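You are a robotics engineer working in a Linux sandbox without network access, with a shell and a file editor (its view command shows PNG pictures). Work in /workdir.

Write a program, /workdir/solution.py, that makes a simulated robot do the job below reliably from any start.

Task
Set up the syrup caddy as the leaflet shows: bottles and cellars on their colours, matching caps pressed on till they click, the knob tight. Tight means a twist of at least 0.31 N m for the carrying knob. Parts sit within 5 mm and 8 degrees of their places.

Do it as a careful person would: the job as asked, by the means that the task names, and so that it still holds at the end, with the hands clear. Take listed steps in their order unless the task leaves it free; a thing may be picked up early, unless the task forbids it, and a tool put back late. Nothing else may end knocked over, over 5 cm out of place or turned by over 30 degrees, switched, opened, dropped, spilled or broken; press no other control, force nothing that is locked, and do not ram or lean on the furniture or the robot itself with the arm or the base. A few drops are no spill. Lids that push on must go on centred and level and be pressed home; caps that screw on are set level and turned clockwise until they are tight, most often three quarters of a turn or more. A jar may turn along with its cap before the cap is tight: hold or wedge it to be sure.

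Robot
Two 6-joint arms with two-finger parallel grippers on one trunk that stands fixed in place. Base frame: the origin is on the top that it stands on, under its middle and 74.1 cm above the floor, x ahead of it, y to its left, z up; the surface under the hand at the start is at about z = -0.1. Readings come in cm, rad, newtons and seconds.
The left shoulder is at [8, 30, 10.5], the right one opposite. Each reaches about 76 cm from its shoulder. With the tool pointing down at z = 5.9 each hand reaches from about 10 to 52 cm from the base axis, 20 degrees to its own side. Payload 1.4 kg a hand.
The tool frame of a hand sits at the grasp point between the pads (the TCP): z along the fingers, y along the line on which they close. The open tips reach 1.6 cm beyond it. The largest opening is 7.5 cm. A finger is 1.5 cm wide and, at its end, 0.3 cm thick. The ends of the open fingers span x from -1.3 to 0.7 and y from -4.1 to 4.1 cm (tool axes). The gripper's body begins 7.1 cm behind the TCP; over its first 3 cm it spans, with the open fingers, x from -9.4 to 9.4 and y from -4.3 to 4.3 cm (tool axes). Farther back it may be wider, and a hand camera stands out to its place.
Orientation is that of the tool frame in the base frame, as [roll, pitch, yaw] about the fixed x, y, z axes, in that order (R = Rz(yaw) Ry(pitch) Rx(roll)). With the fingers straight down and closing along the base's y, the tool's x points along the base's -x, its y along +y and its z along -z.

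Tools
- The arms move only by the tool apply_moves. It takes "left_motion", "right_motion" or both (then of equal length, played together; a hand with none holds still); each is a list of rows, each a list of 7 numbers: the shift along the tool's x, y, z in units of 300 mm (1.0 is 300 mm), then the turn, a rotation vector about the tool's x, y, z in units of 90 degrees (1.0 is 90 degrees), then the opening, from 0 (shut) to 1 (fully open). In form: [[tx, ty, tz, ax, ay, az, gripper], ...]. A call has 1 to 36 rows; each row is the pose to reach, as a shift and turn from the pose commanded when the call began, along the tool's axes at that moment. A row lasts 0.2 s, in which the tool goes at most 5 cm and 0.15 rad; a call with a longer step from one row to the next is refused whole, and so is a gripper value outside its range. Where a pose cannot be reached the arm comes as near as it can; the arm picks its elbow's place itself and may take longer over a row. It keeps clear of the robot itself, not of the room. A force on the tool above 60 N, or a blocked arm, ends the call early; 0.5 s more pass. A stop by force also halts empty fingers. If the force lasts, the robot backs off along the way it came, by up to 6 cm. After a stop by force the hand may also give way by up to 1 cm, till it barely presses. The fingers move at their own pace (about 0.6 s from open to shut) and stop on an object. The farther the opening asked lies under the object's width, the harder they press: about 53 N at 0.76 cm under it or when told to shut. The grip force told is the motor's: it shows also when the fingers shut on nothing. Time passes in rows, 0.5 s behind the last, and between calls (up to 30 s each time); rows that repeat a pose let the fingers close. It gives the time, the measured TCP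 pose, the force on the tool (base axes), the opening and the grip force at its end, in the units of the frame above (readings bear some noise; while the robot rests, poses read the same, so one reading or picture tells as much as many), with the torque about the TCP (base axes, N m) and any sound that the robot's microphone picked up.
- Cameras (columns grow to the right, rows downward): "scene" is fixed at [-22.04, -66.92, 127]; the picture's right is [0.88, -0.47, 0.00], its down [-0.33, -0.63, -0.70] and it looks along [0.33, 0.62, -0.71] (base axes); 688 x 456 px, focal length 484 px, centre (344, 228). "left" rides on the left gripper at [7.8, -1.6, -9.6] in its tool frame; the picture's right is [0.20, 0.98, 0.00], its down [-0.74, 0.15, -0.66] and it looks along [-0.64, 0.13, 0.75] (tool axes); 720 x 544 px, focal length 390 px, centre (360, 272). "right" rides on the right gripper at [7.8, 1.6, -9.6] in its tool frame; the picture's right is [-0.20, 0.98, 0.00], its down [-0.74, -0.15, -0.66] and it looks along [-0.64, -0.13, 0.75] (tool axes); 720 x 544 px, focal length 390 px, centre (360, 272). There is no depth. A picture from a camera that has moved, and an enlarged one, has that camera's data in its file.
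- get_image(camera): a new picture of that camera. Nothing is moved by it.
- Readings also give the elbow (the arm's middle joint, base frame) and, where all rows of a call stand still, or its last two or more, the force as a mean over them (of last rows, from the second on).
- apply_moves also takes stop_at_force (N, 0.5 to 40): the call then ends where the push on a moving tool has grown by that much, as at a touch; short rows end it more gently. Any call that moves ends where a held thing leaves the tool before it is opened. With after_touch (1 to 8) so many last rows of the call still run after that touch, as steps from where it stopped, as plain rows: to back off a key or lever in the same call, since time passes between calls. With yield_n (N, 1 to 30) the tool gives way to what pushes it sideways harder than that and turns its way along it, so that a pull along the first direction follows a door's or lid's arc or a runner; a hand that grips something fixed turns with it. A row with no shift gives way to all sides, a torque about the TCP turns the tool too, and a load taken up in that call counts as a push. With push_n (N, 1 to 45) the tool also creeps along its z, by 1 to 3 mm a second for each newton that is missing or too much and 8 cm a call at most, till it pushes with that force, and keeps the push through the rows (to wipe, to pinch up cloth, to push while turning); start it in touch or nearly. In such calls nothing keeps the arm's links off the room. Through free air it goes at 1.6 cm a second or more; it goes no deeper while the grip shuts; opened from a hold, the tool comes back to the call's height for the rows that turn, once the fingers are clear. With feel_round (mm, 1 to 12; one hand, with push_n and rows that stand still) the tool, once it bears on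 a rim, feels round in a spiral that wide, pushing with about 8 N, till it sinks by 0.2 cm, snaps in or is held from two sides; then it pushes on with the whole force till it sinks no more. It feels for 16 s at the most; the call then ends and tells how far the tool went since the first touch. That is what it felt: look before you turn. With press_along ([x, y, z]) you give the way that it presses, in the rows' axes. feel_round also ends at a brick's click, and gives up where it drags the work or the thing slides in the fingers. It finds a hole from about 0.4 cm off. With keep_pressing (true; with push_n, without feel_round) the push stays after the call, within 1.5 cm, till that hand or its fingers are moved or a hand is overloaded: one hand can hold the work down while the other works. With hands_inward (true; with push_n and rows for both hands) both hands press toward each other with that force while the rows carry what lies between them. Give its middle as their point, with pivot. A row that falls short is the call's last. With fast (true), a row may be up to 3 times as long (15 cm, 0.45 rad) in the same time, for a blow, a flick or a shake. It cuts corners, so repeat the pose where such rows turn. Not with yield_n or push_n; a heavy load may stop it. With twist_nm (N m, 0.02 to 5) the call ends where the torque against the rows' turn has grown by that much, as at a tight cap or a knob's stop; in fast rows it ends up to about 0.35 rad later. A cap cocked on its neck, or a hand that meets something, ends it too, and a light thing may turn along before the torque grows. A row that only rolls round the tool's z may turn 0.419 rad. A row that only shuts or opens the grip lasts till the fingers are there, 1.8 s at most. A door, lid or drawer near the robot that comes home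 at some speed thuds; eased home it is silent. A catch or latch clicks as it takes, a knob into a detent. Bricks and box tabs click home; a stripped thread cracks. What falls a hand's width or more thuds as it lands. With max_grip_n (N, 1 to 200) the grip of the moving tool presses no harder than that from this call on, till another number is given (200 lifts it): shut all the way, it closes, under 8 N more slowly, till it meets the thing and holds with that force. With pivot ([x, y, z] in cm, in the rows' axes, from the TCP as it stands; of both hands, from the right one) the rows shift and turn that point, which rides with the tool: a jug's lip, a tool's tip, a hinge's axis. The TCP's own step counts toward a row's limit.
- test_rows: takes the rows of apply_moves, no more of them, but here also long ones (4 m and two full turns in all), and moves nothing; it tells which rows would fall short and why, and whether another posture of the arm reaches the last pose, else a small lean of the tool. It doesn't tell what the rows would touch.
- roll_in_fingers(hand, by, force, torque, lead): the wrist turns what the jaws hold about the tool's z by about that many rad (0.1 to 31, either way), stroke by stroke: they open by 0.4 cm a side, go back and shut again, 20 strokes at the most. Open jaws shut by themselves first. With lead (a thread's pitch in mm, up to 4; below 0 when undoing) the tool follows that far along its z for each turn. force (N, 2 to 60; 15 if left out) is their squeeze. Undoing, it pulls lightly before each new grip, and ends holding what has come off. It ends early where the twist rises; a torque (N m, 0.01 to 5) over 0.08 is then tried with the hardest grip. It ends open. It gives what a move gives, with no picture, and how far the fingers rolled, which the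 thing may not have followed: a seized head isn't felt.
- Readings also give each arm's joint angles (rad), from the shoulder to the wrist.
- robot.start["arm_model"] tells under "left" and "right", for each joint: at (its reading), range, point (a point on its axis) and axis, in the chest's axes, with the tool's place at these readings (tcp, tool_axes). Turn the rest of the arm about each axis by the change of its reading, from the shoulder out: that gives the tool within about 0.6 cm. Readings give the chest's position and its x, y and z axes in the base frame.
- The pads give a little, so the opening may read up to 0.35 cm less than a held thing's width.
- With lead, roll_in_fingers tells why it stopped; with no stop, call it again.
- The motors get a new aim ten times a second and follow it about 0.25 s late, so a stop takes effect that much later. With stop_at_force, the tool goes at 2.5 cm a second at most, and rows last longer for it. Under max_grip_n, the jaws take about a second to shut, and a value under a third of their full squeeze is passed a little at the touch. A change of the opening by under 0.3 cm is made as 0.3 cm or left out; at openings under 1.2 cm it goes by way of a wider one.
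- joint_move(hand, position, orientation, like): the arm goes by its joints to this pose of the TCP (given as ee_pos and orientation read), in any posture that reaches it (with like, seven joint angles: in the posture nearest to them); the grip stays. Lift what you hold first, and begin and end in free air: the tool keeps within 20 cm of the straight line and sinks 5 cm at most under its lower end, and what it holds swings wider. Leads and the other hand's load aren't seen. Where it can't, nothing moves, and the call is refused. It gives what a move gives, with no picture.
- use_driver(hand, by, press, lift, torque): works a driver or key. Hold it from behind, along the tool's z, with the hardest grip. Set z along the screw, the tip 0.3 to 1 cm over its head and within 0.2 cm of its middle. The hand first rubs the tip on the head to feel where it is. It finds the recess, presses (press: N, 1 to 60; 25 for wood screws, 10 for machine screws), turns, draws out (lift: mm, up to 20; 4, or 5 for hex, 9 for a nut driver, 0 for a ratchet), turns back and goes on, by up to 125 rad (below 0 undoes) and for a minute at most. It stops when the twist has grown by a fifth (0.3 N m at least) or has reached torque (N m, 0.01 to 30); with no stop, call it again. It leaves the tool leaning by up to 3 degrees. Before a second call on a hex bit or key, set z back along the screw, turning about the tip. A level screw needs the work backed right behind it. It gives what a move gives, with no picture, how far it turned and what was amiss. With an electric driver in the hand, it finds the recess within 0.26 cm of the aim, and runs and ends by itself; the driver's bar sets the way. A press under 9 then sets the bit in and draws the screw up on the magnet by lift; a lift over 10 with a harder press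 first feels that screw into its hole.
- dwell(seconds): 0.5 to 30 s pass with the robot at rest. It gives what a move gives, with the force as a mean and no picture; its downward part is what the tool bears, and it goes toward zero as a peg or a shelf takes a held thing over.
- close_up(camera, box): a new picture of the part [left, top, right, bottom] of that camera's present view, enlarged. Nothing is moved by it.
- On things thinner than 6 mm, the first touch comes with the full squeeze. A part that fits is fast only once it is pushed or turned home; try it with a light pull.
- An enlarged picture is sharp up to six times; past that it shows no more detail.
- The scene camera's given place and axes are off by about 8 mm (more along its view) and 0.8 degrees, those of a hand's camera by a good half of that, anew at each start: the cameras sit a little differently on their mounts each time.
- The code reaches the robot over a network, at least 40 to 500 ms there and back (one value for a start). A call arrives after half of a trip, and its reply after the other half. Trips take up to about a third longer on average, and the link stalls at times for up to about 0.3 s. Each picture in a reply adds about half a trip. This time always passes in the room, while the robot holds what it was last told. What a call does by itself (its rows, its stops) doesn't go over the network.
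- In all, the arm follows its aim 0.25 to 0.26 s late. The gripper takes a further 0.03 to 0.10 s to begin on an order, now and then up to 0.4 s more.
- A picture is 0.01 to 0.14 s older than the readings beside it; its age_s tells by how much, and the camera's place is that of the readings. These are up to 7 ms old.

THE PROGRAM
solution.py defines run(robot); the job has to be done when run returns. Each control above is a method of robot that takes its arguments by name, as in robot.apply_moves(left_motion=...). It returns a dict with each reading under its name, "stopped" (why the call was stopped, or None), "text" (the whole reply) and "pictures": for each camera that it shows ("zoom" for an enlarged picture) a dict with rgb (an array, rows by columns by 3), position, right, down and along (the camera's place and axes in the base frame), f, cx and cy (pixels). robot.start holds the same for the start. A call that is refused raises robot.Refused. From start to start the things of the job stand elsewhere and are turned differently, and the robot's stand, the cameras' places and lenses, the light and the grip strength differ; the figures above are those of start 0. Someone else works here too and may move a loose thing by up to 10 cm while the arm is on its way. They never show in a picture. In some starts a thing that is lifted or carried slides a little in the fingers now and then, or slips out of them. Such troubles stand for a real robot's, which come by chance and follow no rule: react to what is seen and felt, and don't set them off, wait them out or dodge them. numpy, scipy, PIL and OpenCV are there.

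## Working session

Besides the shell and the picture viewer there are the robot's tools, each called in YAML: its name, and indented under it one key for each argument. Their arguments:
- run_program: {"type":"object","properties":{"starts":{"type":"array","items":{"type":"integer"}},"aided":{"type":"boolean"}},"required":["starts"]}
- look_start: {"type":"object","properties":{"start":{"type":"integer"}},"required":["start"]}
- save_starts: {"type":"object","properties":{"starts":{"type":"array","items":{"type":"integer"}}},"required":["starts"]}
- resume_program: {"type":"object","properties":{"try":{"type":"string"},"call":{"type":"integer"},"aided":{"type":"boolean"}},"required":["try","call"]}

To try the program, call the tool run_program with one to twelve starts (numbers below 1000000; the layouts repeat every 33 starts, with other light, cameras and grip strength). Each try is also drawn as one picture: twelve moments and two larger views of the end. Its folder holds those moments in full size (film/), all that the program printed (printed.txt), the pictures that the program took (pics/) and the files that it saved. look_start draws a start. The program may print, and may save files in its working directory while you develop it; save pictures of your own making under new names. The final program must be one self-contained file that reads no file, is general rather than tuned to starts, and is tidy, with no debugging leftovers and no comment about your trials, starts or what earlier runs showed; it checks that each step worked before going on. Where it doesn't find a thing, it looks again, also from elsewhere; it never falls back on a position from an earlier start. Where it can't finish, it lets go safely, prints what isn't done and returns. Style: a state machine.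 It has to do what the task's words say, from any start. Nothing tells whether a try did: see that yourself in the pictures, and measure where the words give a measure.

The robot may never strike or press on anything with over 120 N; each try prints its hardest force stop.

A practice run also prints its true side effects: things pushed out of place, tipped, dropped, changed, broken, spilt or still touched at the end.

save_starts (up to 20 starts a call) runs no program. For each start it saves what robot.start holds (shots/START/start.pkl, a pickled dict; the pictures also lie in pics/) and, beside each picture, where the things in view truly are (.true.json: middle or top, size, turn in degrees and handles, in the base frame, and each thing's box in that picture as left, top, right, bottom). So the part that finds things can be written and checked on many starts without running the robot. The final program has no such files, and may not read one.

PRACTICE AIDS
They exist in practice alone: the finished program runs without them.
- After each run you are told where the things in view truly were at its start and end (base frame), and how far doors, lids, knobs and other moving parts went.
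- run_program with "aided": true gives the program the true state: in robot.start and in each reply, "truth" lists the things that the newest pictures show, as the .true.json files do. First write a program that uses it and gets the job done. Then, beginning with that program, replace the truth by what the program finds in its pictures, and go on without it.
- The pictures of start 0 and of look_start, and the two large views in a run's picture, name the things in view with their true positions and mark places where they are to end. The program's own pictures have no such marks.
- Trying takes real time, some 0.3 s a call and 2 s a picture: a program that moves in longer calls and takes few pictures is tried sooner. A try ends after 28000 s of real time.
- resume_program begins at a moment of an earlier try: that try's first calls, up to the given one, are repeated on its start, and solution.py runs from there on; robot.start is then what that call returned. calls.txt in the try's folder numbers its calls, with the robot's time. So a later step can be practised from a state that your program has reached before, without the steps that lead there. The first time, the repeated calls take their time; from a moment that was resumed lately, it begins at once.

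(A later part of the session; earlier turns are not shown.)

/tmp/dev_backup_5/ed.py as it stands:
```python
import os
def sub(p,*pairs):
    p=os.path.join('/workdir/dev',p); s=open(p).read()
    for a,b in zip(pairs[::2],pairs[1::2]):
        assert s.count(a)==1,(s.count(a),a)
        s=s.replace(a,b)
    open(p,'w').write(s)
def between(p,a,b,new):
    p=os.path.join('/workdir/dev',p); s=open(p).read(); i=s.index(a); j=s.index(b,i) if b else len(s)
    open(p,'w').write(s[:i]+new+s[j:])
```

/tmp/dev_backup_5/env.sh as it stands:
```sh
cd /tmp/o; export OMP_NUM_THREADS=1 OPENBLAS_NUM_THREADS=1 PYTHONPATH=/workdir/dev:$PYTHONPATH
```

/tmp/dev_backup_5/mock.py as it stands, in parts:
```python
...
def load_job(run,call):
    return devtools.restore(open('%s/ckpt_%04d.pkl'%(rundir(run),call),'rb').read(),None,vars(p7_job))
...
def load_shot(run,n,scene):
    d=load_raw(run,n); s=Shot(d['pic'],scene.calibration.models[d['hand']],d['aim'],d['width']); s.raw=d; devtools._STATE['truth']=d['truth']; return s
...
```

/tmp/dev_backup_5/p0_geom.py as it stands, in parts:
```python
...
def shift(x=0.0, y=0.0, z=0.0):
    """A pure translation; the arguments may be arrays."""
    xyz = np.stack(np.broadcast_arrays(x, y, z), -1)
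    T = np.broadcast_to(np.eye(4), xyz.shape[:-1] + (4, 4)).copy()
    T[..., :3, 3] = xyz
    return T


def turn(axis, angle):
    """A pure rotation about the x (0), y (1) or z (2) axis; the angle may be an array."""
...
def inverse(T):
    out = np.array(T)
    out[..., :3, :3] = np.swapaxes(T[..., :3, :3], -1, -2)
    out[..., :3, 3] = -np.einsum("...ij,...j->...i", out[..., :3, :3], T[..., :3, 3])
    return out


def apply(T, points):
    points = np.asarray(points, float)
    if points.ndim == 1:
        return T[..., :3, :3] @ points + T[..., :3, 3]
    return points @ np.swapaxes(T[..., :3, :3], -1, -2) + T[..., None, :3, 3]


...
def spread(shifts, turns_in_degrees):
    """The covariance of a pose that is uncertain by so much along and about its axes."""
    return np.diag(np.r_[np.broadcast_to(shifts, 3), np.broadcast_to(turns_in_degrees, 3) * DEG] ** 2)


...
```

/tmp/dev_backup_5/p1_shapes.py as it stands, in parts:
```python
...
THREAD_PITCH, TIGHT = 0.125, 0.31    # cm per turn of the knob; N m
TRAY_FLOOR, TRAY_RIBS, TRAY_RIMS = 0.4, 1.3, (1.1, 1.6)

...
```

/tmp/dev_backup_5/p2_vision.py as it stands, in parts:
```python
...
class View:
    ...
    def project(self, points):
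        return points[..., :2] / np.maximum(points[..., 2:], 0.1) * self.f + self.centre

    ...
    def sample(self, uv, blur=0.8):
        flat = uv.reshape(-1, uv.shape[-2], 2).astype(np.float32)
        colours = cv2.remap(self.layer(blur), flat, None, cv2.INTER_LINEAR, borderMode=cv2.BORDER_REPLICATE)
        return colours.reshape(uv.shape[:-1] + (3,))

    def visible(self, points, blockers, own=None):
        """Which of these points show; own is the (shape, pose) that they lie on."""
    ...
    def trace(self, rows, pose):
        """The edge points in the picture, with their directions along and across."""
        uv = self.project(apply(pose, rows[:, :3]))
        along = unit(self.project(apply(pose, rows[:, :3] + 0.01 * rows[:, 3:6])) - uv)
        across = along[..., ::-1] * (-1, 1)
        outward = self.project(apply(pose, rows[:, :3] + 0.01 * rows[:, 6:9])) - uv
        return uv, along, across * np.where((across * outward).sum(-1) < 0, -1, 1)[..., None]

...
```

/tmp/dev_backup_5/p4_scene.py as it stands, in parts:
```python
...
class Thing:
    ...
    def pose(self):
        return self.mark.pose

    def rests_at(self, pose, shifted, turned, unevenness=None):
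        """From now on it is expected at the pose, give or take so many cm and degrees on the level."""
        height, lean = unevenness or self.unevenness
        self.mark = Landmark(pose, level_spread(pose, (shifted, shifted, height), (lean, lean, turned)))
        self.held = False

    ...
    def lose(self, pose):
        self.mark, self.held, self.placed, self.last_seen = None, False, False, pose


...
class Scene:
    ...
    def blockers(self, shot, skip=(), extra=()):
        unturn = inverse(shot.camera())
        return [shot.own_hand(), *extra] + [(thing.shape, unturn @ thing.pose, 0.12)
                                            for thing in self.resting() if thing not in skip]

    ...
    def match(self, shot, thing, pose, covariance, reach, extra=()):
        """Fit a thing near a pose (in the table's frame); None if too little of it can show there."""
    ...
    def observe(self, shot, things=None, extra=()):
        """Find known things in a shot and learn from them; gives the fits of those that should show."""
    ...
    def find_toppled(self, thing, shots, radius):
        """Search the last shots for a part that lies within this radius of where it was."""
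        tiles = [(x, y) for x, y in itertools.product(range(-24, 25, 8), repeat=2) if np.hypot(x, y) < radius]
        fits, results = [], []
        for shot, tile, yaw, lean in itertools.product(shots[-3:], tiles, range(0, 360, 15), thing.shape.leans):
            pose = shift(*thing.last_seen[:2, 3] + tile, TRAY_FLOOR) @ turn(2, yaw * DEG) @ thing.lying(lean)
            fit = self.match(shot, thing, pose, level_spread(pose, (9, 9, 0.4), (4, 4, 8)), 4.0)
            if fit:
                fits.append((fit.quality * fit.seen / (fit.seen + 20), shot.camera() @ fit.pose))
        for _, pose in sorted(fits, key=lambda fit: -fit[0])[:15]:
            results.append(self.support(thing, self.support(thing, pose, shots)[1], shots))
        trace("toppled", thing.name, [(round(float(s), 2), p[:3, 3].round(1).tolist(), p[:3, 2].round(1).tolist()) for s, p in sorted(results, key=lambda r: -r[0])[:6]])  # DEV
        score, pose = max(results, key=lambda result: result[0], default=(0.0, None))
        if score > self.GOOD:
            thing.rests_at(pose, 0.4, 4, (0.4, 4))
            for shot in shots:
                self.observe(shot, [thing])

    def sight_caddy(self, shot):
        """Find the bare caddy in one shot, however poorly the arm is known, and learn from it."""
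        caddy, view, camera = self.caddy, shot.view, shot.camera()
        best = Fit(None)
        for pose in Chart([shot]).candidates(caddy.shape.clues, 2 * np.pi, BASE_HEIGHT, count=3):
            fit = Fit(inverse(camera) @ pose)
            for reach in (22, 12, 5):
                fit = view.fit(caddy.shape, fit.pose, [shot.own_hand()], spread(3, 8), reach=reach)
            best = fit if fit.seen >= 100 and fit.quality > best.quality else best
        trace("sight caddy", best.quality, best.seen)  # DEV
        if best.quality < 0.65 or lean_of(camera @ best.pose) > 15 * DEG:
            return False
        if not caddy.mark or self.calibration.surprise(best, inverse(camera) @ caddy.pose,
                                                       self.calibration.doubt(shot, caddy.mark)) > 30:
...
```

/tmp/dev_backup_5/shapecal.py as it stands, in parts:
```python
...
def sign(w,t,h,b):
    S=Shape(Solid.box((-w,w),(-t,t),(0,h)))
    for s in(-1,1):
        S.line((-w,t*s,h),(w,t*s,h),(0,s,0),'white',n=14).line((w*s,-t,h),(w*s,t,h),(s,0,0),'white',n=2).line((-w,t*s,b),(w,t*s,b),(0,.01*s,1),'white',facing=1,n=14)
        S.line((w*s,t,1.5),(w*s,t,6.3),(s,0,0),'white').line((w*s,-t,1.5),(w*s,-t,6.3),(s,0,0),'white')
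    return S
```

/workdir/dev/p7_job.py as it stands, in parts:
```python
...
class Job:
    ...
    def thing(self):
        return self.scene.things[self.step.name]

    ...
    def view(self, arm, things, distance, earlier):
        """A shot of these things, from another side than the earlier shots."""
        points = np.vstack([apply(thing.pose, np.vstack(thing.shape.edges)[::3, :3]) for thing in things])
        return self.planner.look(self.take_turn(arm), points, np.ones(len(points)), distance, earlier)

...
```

```bash
. /workdir/dev/env.sh; cat > /tmp/o/sg3.py <<'E'
from mock import *
ims=[]
for run,call,shots in (('32:4',718,(127,128,129)),('34:4',718,(127,128,129))):
    job,_=load_job(run,call); t=job.scene.things['sign']
    for n in shots:
        s=load_shot(run,n,job.scene); f=job.scene.match(s,t,t.pose,spread(.3,3),.5)
        z,x=np.meshgrid(np.arange(8,-.5,-.025),np.arange(-3.5,3.5,.025),indexing='ij')
        P=np.stack([x,0*x+.2,z],-1); im=s.view.sample(s.view.project(apply(f.pose,P.reshape(-1,3))).reshape(*x.shape,2).astype(np.float32)); ims.append(im); print(f.quality,f.seen)
        g=im[:,30:-30,1].mean(1); print((g[20:320].reshape(-1,10).mean(1)/np.percentile(g,90)*10).round().astype(int))
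cv2.imwrite('/workdir/pics/m.png',np.hstack(ims)[...,::-1].astype(np.uint8))
E
python /tmp/o/sg3.py; cat /workdir/dev/p2_vision.py; cat /workdir/dev/t4.py
```

```text
0.8214285714285714 84
[ 3  2  2  2  8  9  9  7  7  9  9  9  9  7  7  7  9 10 10 10  8  8  8 10 10 10  4  2  2  2]
0.95 80
[ 3  2  2  3  9 10  9  8  8 10 10 10  9  7  7  7  9 10 10  9  8  7  8 10 10  9  3  2  2  2]
0.8095238095238095 84
[ 3  2  2  3  9 10  9  8  8 10 10 10  9  8  8  7  9 10 10  9  8  8  9 10 10  9  3  2  2  2]
0.8095238095238095 84
[ 3  2  2  3  9 10 10  9  8  8  9 10 10  9  7  7  7  9 10 10 10  8  8  9 10 10  4  3  3  4]
0.8095238095238095 84
[ 3  2  2  3  9 10 10  8  7  7  9 10 10  9  7  7  7  9 10 10  9  8  8 10 10  9  5  5  5  6]
0.9253731343283582 67
[ 2  2  2  3  9 10 10  8  8  8 10 10 10  8  7  7  8  9 10 10  8  8  9 10 10  4  2  2  3  5]
from p1_shapes import *  # DEV


# ------------------------------------------------------------------ vision

def camera_pose(picture):
    T = shift(*picture["position"])
    u, _, vt = np.linalg.svd(np.array([picture[axis] for axis in ("right", "down", "along")]).T)
    T[:3, :3] = u @ vt
    return T


class Fit:
    """A shape's pose in a camera's frame, and how well the picture bears it out."""

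    def __init__(self, pose, seen=0, quality=0.0, rows=None, paint=()):
        self.pose, self.seen, self.quality = pose, seen, quality
        self.rows = rows    # its evidence: six weighted equations for a small change of the pose
        self.paint = paint  # whether each point of its painted faces that shows has the right colour


class View:
    """A picture, and the fitting of shapes to its edges. Poses here are in the camera's frame."""

    def __init__(self, picture):
        self.rgb = picture["rgb"]
        self.f, self.centre = picture["f"], np.array([picture["cx"], picture["cy"]]) - 0.5
        self.size = np.array(self.rgb.shape[1::-1])

    @functools.lru_cache(maxsize=18)
    def layer(self, blur):
        return cv2.GaussianBlur(self.rgb.astype(np.float32), (0, 0), blur)

    def project(self, points):
        return points[..., :2] / np.maximum(points[..., 2:], 0.1) * self.f + self.centre

    def free(self, blocker):
        """A mask of the picture that is 1 where the blocker does not hide the view."""
        u, v = np.meshgrid(*[np.arange(3.5, size, 8) for size in self.size])
        rays = np.c_[(np.c_[u.ravel(), v.ravel()] - self.centre) / self.f, np.ones(u.size)]
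        mask = self.visible(40 * rays, [blocker]).reshape(u.shape).astype(np.float32)
        return cv2.resize(cv2.erode(mask, np.ones((3, 3))), tuple(self.size))

    def inside(self, uv, border=3):
        return ((uv > border) & (uv < self.size - 1 - border)).all(-1)

    def sample(self, uv, blur=0.8):
        flat = uv.reshape(-1, uv.shape[-2], 2).astype(np.float32)
        colours = cv2.remap(self.layer(blur), flat, None, cv2.INTER_LINEAR, borderMode=cv2.BORDER_REPLICATE)
        return colours.reshape(uv.shape[:-1] + (3,))

    def visible(self, points, blockers, own=None):
        """Which of these points show; own is the (shape, pose) that they lie on."""
        clear = self.inside(self.project(points)) & (points[:, 2] > 2)
        for shape, pose, grow in list(blockers) + ([(*own, -0.06)] if own else []):
            if clear.any():
                local = inverse(pose)
                clear[clear] = ~shape.hides(local[:3, 3], apply(local, points[clear]), grow)
        return clear

    def outline(self, shape, pose, blockers):
        rows = shape.outline(inverse(pose)[:3, 3])
        return rows[self.visible(apply(pose, rows[:, :3]), blockers, (shape, pose))]

    def trace(self, rows, pose):
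        """The edge points in the picture, with their directions along and across."""
        uv = self.project(apply(pose, rows[:, :3]))
        along = unit(self.project(apply(pose, rows[:, :3] + 0.01 * rows[:, 3:6])) - uv)
        across = along[..., ::-1] * (-1, 1)
        outward = self.project(apply(pose, rows[:, :3] + 0.01 * rows[:, 6:9])) - uv
        return uv, along, across * np.where((across * outward).sum(-1) < 0, -1, 1)[..., None]

    @staticmethod
    def contrast(inner, outer, tint):
        step = inner - outer
        return np.where(tint.any(-1), (step * tint).sum(-1), np.sqrt((step * step).sum(-1)))

    def search(self, shape, pose, blockers, offsets, step):
        """The poses among pose @ offsets (about step cm apart) whose edges agree best with the picture."""
        rows = self.outline(shape, pose, blockers)
        if len(rows) < 8:
            return [pose]
        rows = rows[np.linspace(0, len(rows) - 1, min(len(rows), 90)).astype(int)]
        pixels = step * self.f / np.linalg.norm(apply(pose, shape.middle))
        blur = 0.8 * 2 ** int(np.clip(np.round(np.log2(pixels / 2.0)), 0, 3))
        poses = pose @ offsets
        _, along, across = self.trace(rows, pose)
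        uv = self.project(apply(poses, rows[:, :3]))
        inner, outer, ahead, behind = (self.sample(uv + d * blur, blur) for d in (-across, across, along, -along))
        normal, tangent = self.contrast(inner, outer, rows[:, 9:]), np.linalg.norm(ahead - behind, axis=-1)
        floor = 2.0 + 0.03 * (inner + outer).sum(-1) / 3
        score = (np.maximum(normal - 0.7 * tangent, 0) / (np.abs(normal) + floor) * self.inside(uv)).mean(1)
        best = []
        for _ in range(3):
            k = score.argmax()
            best.append(poses[k])
            score[np.abs(uv - uv[k]).max((1, 2)) < 2.2 * pixels] = -1
        return best

    def find_edges(self, rows, pose, reach):
        """The strongest edge within reach pixels of each point."""
        uv, along, across = self.trace(rows, pose)
        steps = np.arange(-reach - 1, reach + 1.1, 0.5)
        line = uv[:, None] + steps[:, None] * across[:, None]
        before, middle, after = (self.sample(line + k * along[:, None]) for k in (-1.2, 0, 1.2))
        colour = (before + middle + after) / 3
        strength = self.contrast(colour[:, :-2], colour[:, 2:], rows[:, None, 9:])
        steps = steps[1:-1]
        peak = (strength[:, 1:-1] >= strength[:, :-2]) & (strength[:, 1:-1] >= strength[:, 2:])
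        k = (np.sqrt(np.maximum(strength[:, 1:-1], 0)) * peak * np.exp(-0.5 * (steps[1:-1] / reach) ** 2)).argmax(1) + 1
        i = np.arange(len(k))
        a, b, c = strength[i, k - 1], strength[i, k], strength[i, k + 1]
        offset = steps[k] + 0.5 * np.clip(0.5 * (a - c) / np.minimum(a - 2 * b + c, -1e-6), -1, 1)
        sideways = np.linalg.norm(after[i, k + 1] - before[i, k + 1], axis=1) / 2.4
        clean = peak[i, k - 1] & (b > 2.5 + 0.02 * colour[i, k + 1].mean(1)) & (b > 1.7 * sideways)
        return uv + offset[:, None] * across, across, clean

    def fit(self, shape, pose, blockers, covariance, expected=None, reach=4.0):
        """Refine a pose on the edges; the covariance tells how far it may lie from the expected one."""
        expected = pose if expected is None else expected
        scale = self.f / np.linalg.norm(apply(pose, shape.middle))
        noise = 0.45 + 0.008 * scale
        prior = np.zeros((7, 7))
        prior[:6, :6], prior[6, 6] = np.linalg.inv(covariance), (0.5 * noise) ** -2
        swell = 0.0
        for stage, window in enumerate((reach * noise * 1.6, 4.0 * noise, 3.0 * noise)):
            if stage < 2:
                rows = self.outline(shape, pose, blockers)
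            if len(rows) < 8:
                return Fit(pose)
            edge, across, clean = self.find_edges(rows, pose, window)
            for _ in range(3):
                points = apply(pose, rows[:, :3])
                miss = ((self.project(points) - edge) * across).sum(1) + swell
                pull = np.c_[across, -(across * points[:, :2]).sum(1) / points[:, 2]] * self.f / points[:, 2:]
                pull = pull @ pose[:3, :3]
                slope = np.c_[pull, np.cross(rows[:, :3], pull), np.ones(len(rows))]
                weight = clean / (1 + (miss / (0.25 * window)) ** 2) / noise ** 2
                state = np.r_[to_vector(inverse(expected) @ pose), swell]
                change = -np.linalg.solve(slope.T @ (weight[:, None] * slope) + prior,
                                          slope.T @ (weight * miss) + prior @ state)
                pose, swell = pose @ from_vector(change[:6]), swell + change[6]
        miss += slope @ change
        matched = clean & (np.abs(miss) < 1.3 * noise)
        system = np.c_[slope[:, 6], slope[:, :6], miss] * np.sqrt(weight)[:, None]
        system = np.vstack([system, np.r_[1, np.zeros(6), swell] * np.sqrt(prior[6, 6])])
        paint = self.painted(shape, pose, blockers)
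        quality = matched.mean() / shape.crisp * (min(1.0, 2 * paint.mean()) if len(paint) >= 5 else 1.0)
        return Fit(pose, len(rows), quality, np.linalg.qr(system, mode="r")[1:7, 1:], paint)

    def locate(self, shape, pose, blockers, covariance, offsets, step):
        """Search round a pose, then refine the best candidates."""
        fits = [self.fit(shape, start, blockers, covariance, pose)
                for start in self.search(shape, pose, blockers, offsets, step)]
        most = max(fit.seen for fit in fits)
        return max(fits, key=lambda fit: fit.quality * min(1.0, fit.seen / (0.8 * most + 1)))

    def painted(self, shape, pose, blockers):
        rows = shape.faces[(unit(inverse(pose)[:3, 3] - shape.faces[:, :3]) * shape.faces[:, 3:6]).sum(1) > 0.33]
        rows = rows[self.visible(apply(pose, rows[:, :3]), blockers, (shape, pose))]
        if not len(rows):
            return np.zeros(0, bool)
        return has_paint(self.sample(self.project(apply(pose, rows[:, :3]))[None]), *rows[:, 6:].T)[0]


def has_paint(rgb, middle, tolerance, least):
    hue, saturation, value = np.moveaxis(cv2.cvtColor(rgb / 255, cv2.COLOR_RGB2HSV), -1, 0)
    return (np.abs(wrap(hue - middle, 360)) < tolerance) & (saturation > least) & (value > 0.1)


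def grid(step, x=0.0, y=0.0, z=0.0, pitch=0.0, yaw=0.0, lever=5.0, about=(0, 0, 0)):
    """Pose offsets up to these bounds, about step cm apart for points at the lever's distance."""
    axes = [np.arange(-np.floor(bound / size + 0.5), np.floor(bound / size + 0.5) + 1) * size
            for bound, size in zip((x, y, z, 0, pitch, yaw), [step] * 3 + [step / lever] * 3)]
    offsets = from_vector(np.stack(np.meshgrid(*axes), -1).reshape(-1, 6))
    return shift(*about) @ offsets @ inverse(shift(*about))
from mock import *
import sys
builtins.trace=lambda *a: None
route=Planner.route
def timed(self,arm,goal):
    t0=time.time(); out=route(self,arm,goal)
    if time.time()-t0>.5: pickle.dump((self,arm,goal),open('/tmp/o/hard_%d_%d.pkl'%(N,r.calls),'wb'))
    return out
Planner.route=timed
for N in map(int,sys.argv[1:]):
    n=N%33; r=Mock(n); j=Job(r); j.begin(); rng=np.random.default_rng(N)
    for a in j.arms: a.model.errors[:6]=rng.normal(size=6)*a.model.DOUBT[:6]*(N>32)
    oracle(j,n); P=j.planner; P.fence(); out=[]; t0=time.time(); tr=0
    for st in STEPS:
        t=j.scene.things[st.name]; seat=j.scene.things[st.mate].pose@st.seat; tag=''.join(w[:2] for w in st.name.split())
        while t.mark:
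            try: g=P.plan(st,t)
            except Trouble: out.append(tag+':NONE'); break
            a=g.arm; w=g.note.split(); s='%s:%s%s%s/%.1f'%(tag,a.hand[0].upper(),"'"*int(w[2]),w[6],-g.score)+('s%.0f'%g.slide if g.slide else '')+('RELAY' if g.relay is not None else '')
            t1=time.time()
            try:
                P.park([b for b in j.arms if b is not a][0]); a.opening=g.width+SLACK; r.r[a.hand+'_gripper_width']=a.opening; a.reply=r.reply()
                T=t.pose@g.taking; P.travel(a,a.line(T,g.clear,0)[0]); a.move(a.line(T,g.clear,0),1); r.held[a.hand]=g.width; a.grip(g.width,20); a.load,a.load_pose,t.mark,t.held=t,inverse(g.taking),None,True
                P.rise(a,11); T=(seat if g.relay is None else g.relay)@g.setting; L=a.line(T,st.mouth+HOVER,g.slide); P.travel(a,L[0]); a.move(L,1)
                r.held[a.hand]=0; a.open(g.width+SLACK); P.rise(a,max(g.clear,st.mouth-g.slide if st.slide else 0))
            except Trouble as e: s+='!!%s'%(a.load is not None); a.load=None; r.held[a.hand]=0; P.rise(a,10)
            tr+=time.time()-t1
            if g.score<-1.3 or '!!' in s: out.append(s)
            if g.relay is None: break
            t.rests_at(g.relay,.1,1)
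        t.rests_at(seat,.1,1); t.placed=True
    print(N,'%.0fs/%.0fs'%(time.time()-t0,tr),' '.join(out),flush=True)
```

View /workdir/pics/m.png

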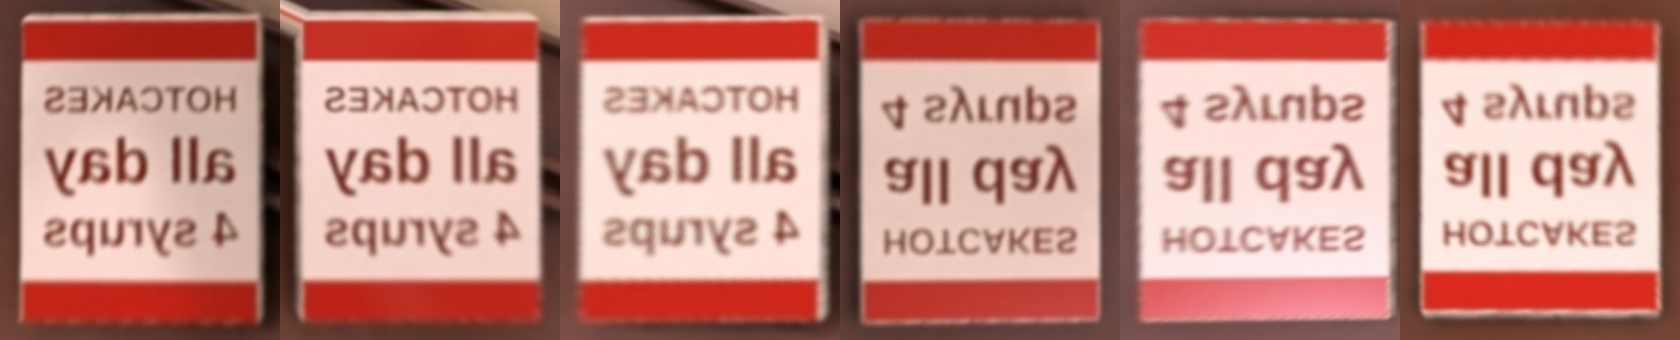

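```bash
cd /workdir/dev; python - <<'E'
from ed import *
sub('p4_scene.py','''        if score > self.GOOD:
            thing.rests_at(pose, 0.4, 4, (0.4, 4))
            for shot in shots:
                self.observe(shot, [thing])
''','''        if score > self.GOOD:
            thing.rests_at(self.read_sign(thing, pose, shots) if thing.name == "sign" else pose, 0.4, 4, (0.4, 4))
            for shot in shots:
                self.observe(shot, [thing])

    def read_sign(self, sign, pose, shots):
        """The pose of the lying sign, or that pose end for end: the one that has light gaps between the words."""
        middle, lightness = shift(*sign.shape.middle), np.zeros(2)
        ways = middle @ turn(1, np.array([0, np.pi])) @ inverse(middle)
        for shot in shots:
            fit = self.match(shot, sign, pose, spread(0.3, 3), 0.5)
            if fit and fit.quality > self.GOOD:
                gaps = apply(fit.pose @ ways, WORD_GAPS)
                shown = np.all([shot.view.visible(points, self.blockers(shot)) for points in gaps], 0)
                lightness += shot.view.sample(shot.view.project(gaps)).mean(2) @ shown
                trace("reads", lightness)  # DEV
        return pose @ ways[lightness.argmax()]
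''')
sub('p1_shapes.py','''TRAY_FLOOR, TRAY_RIBS''','''WORD_GAPS = [(x, 0.2, z + up) for x, z in ((0.4, 3.75), (1.62, 2.1)) for up in (-0.25, -0.1, 0.1, 0.25)]   # on the sign
TRAY_FLOOR, TRAY_RIBS''')
E
. /workdir/dev/env.sh; cat > /tmp/o/sg3.py <<'E'
from mock import *
for run,call,shots in (('32:4',718,(127,128,129)),('34:4',718,(127,128,129))):
    job,_=load_job(run,call); t=job.scene.things['sign']; pose=t.pose; t.lose(pose)
    print(job.scene.read_sign(t,pose,[load_shot(run,n,job.scene) for n in shots])[:3,2],pose[:3,2])
E
python /tmp/o/sg3.py
```

```text
[718|1467|0] reads [1594.98 1123.57]
[718|1467|0] reads [3351.01 2250.25]
[718|1467|1] reads [5222.39 3536.74]
[-0.94  0.21  0.27] [-0.94  0.21  0.27]
[718|1464|1] reads [1138.41 1641.72]
[718|1464|1] reads [2596.82 3513.71]
[718|1464|1] reads [3728.67 5409.08]
[-0.99  0.14  0.01] [ 0.99 -0.14 -0.01]
```

```bash
cd /workdir/dev; python build.py dev; rm -f /tmp/o/hard_*; df -h /workdir | tail -1; du -sh ../runs
```

```text
2353 lines
/dev/vda        252G   11G   71G  14% /
9.3G	../runs
```

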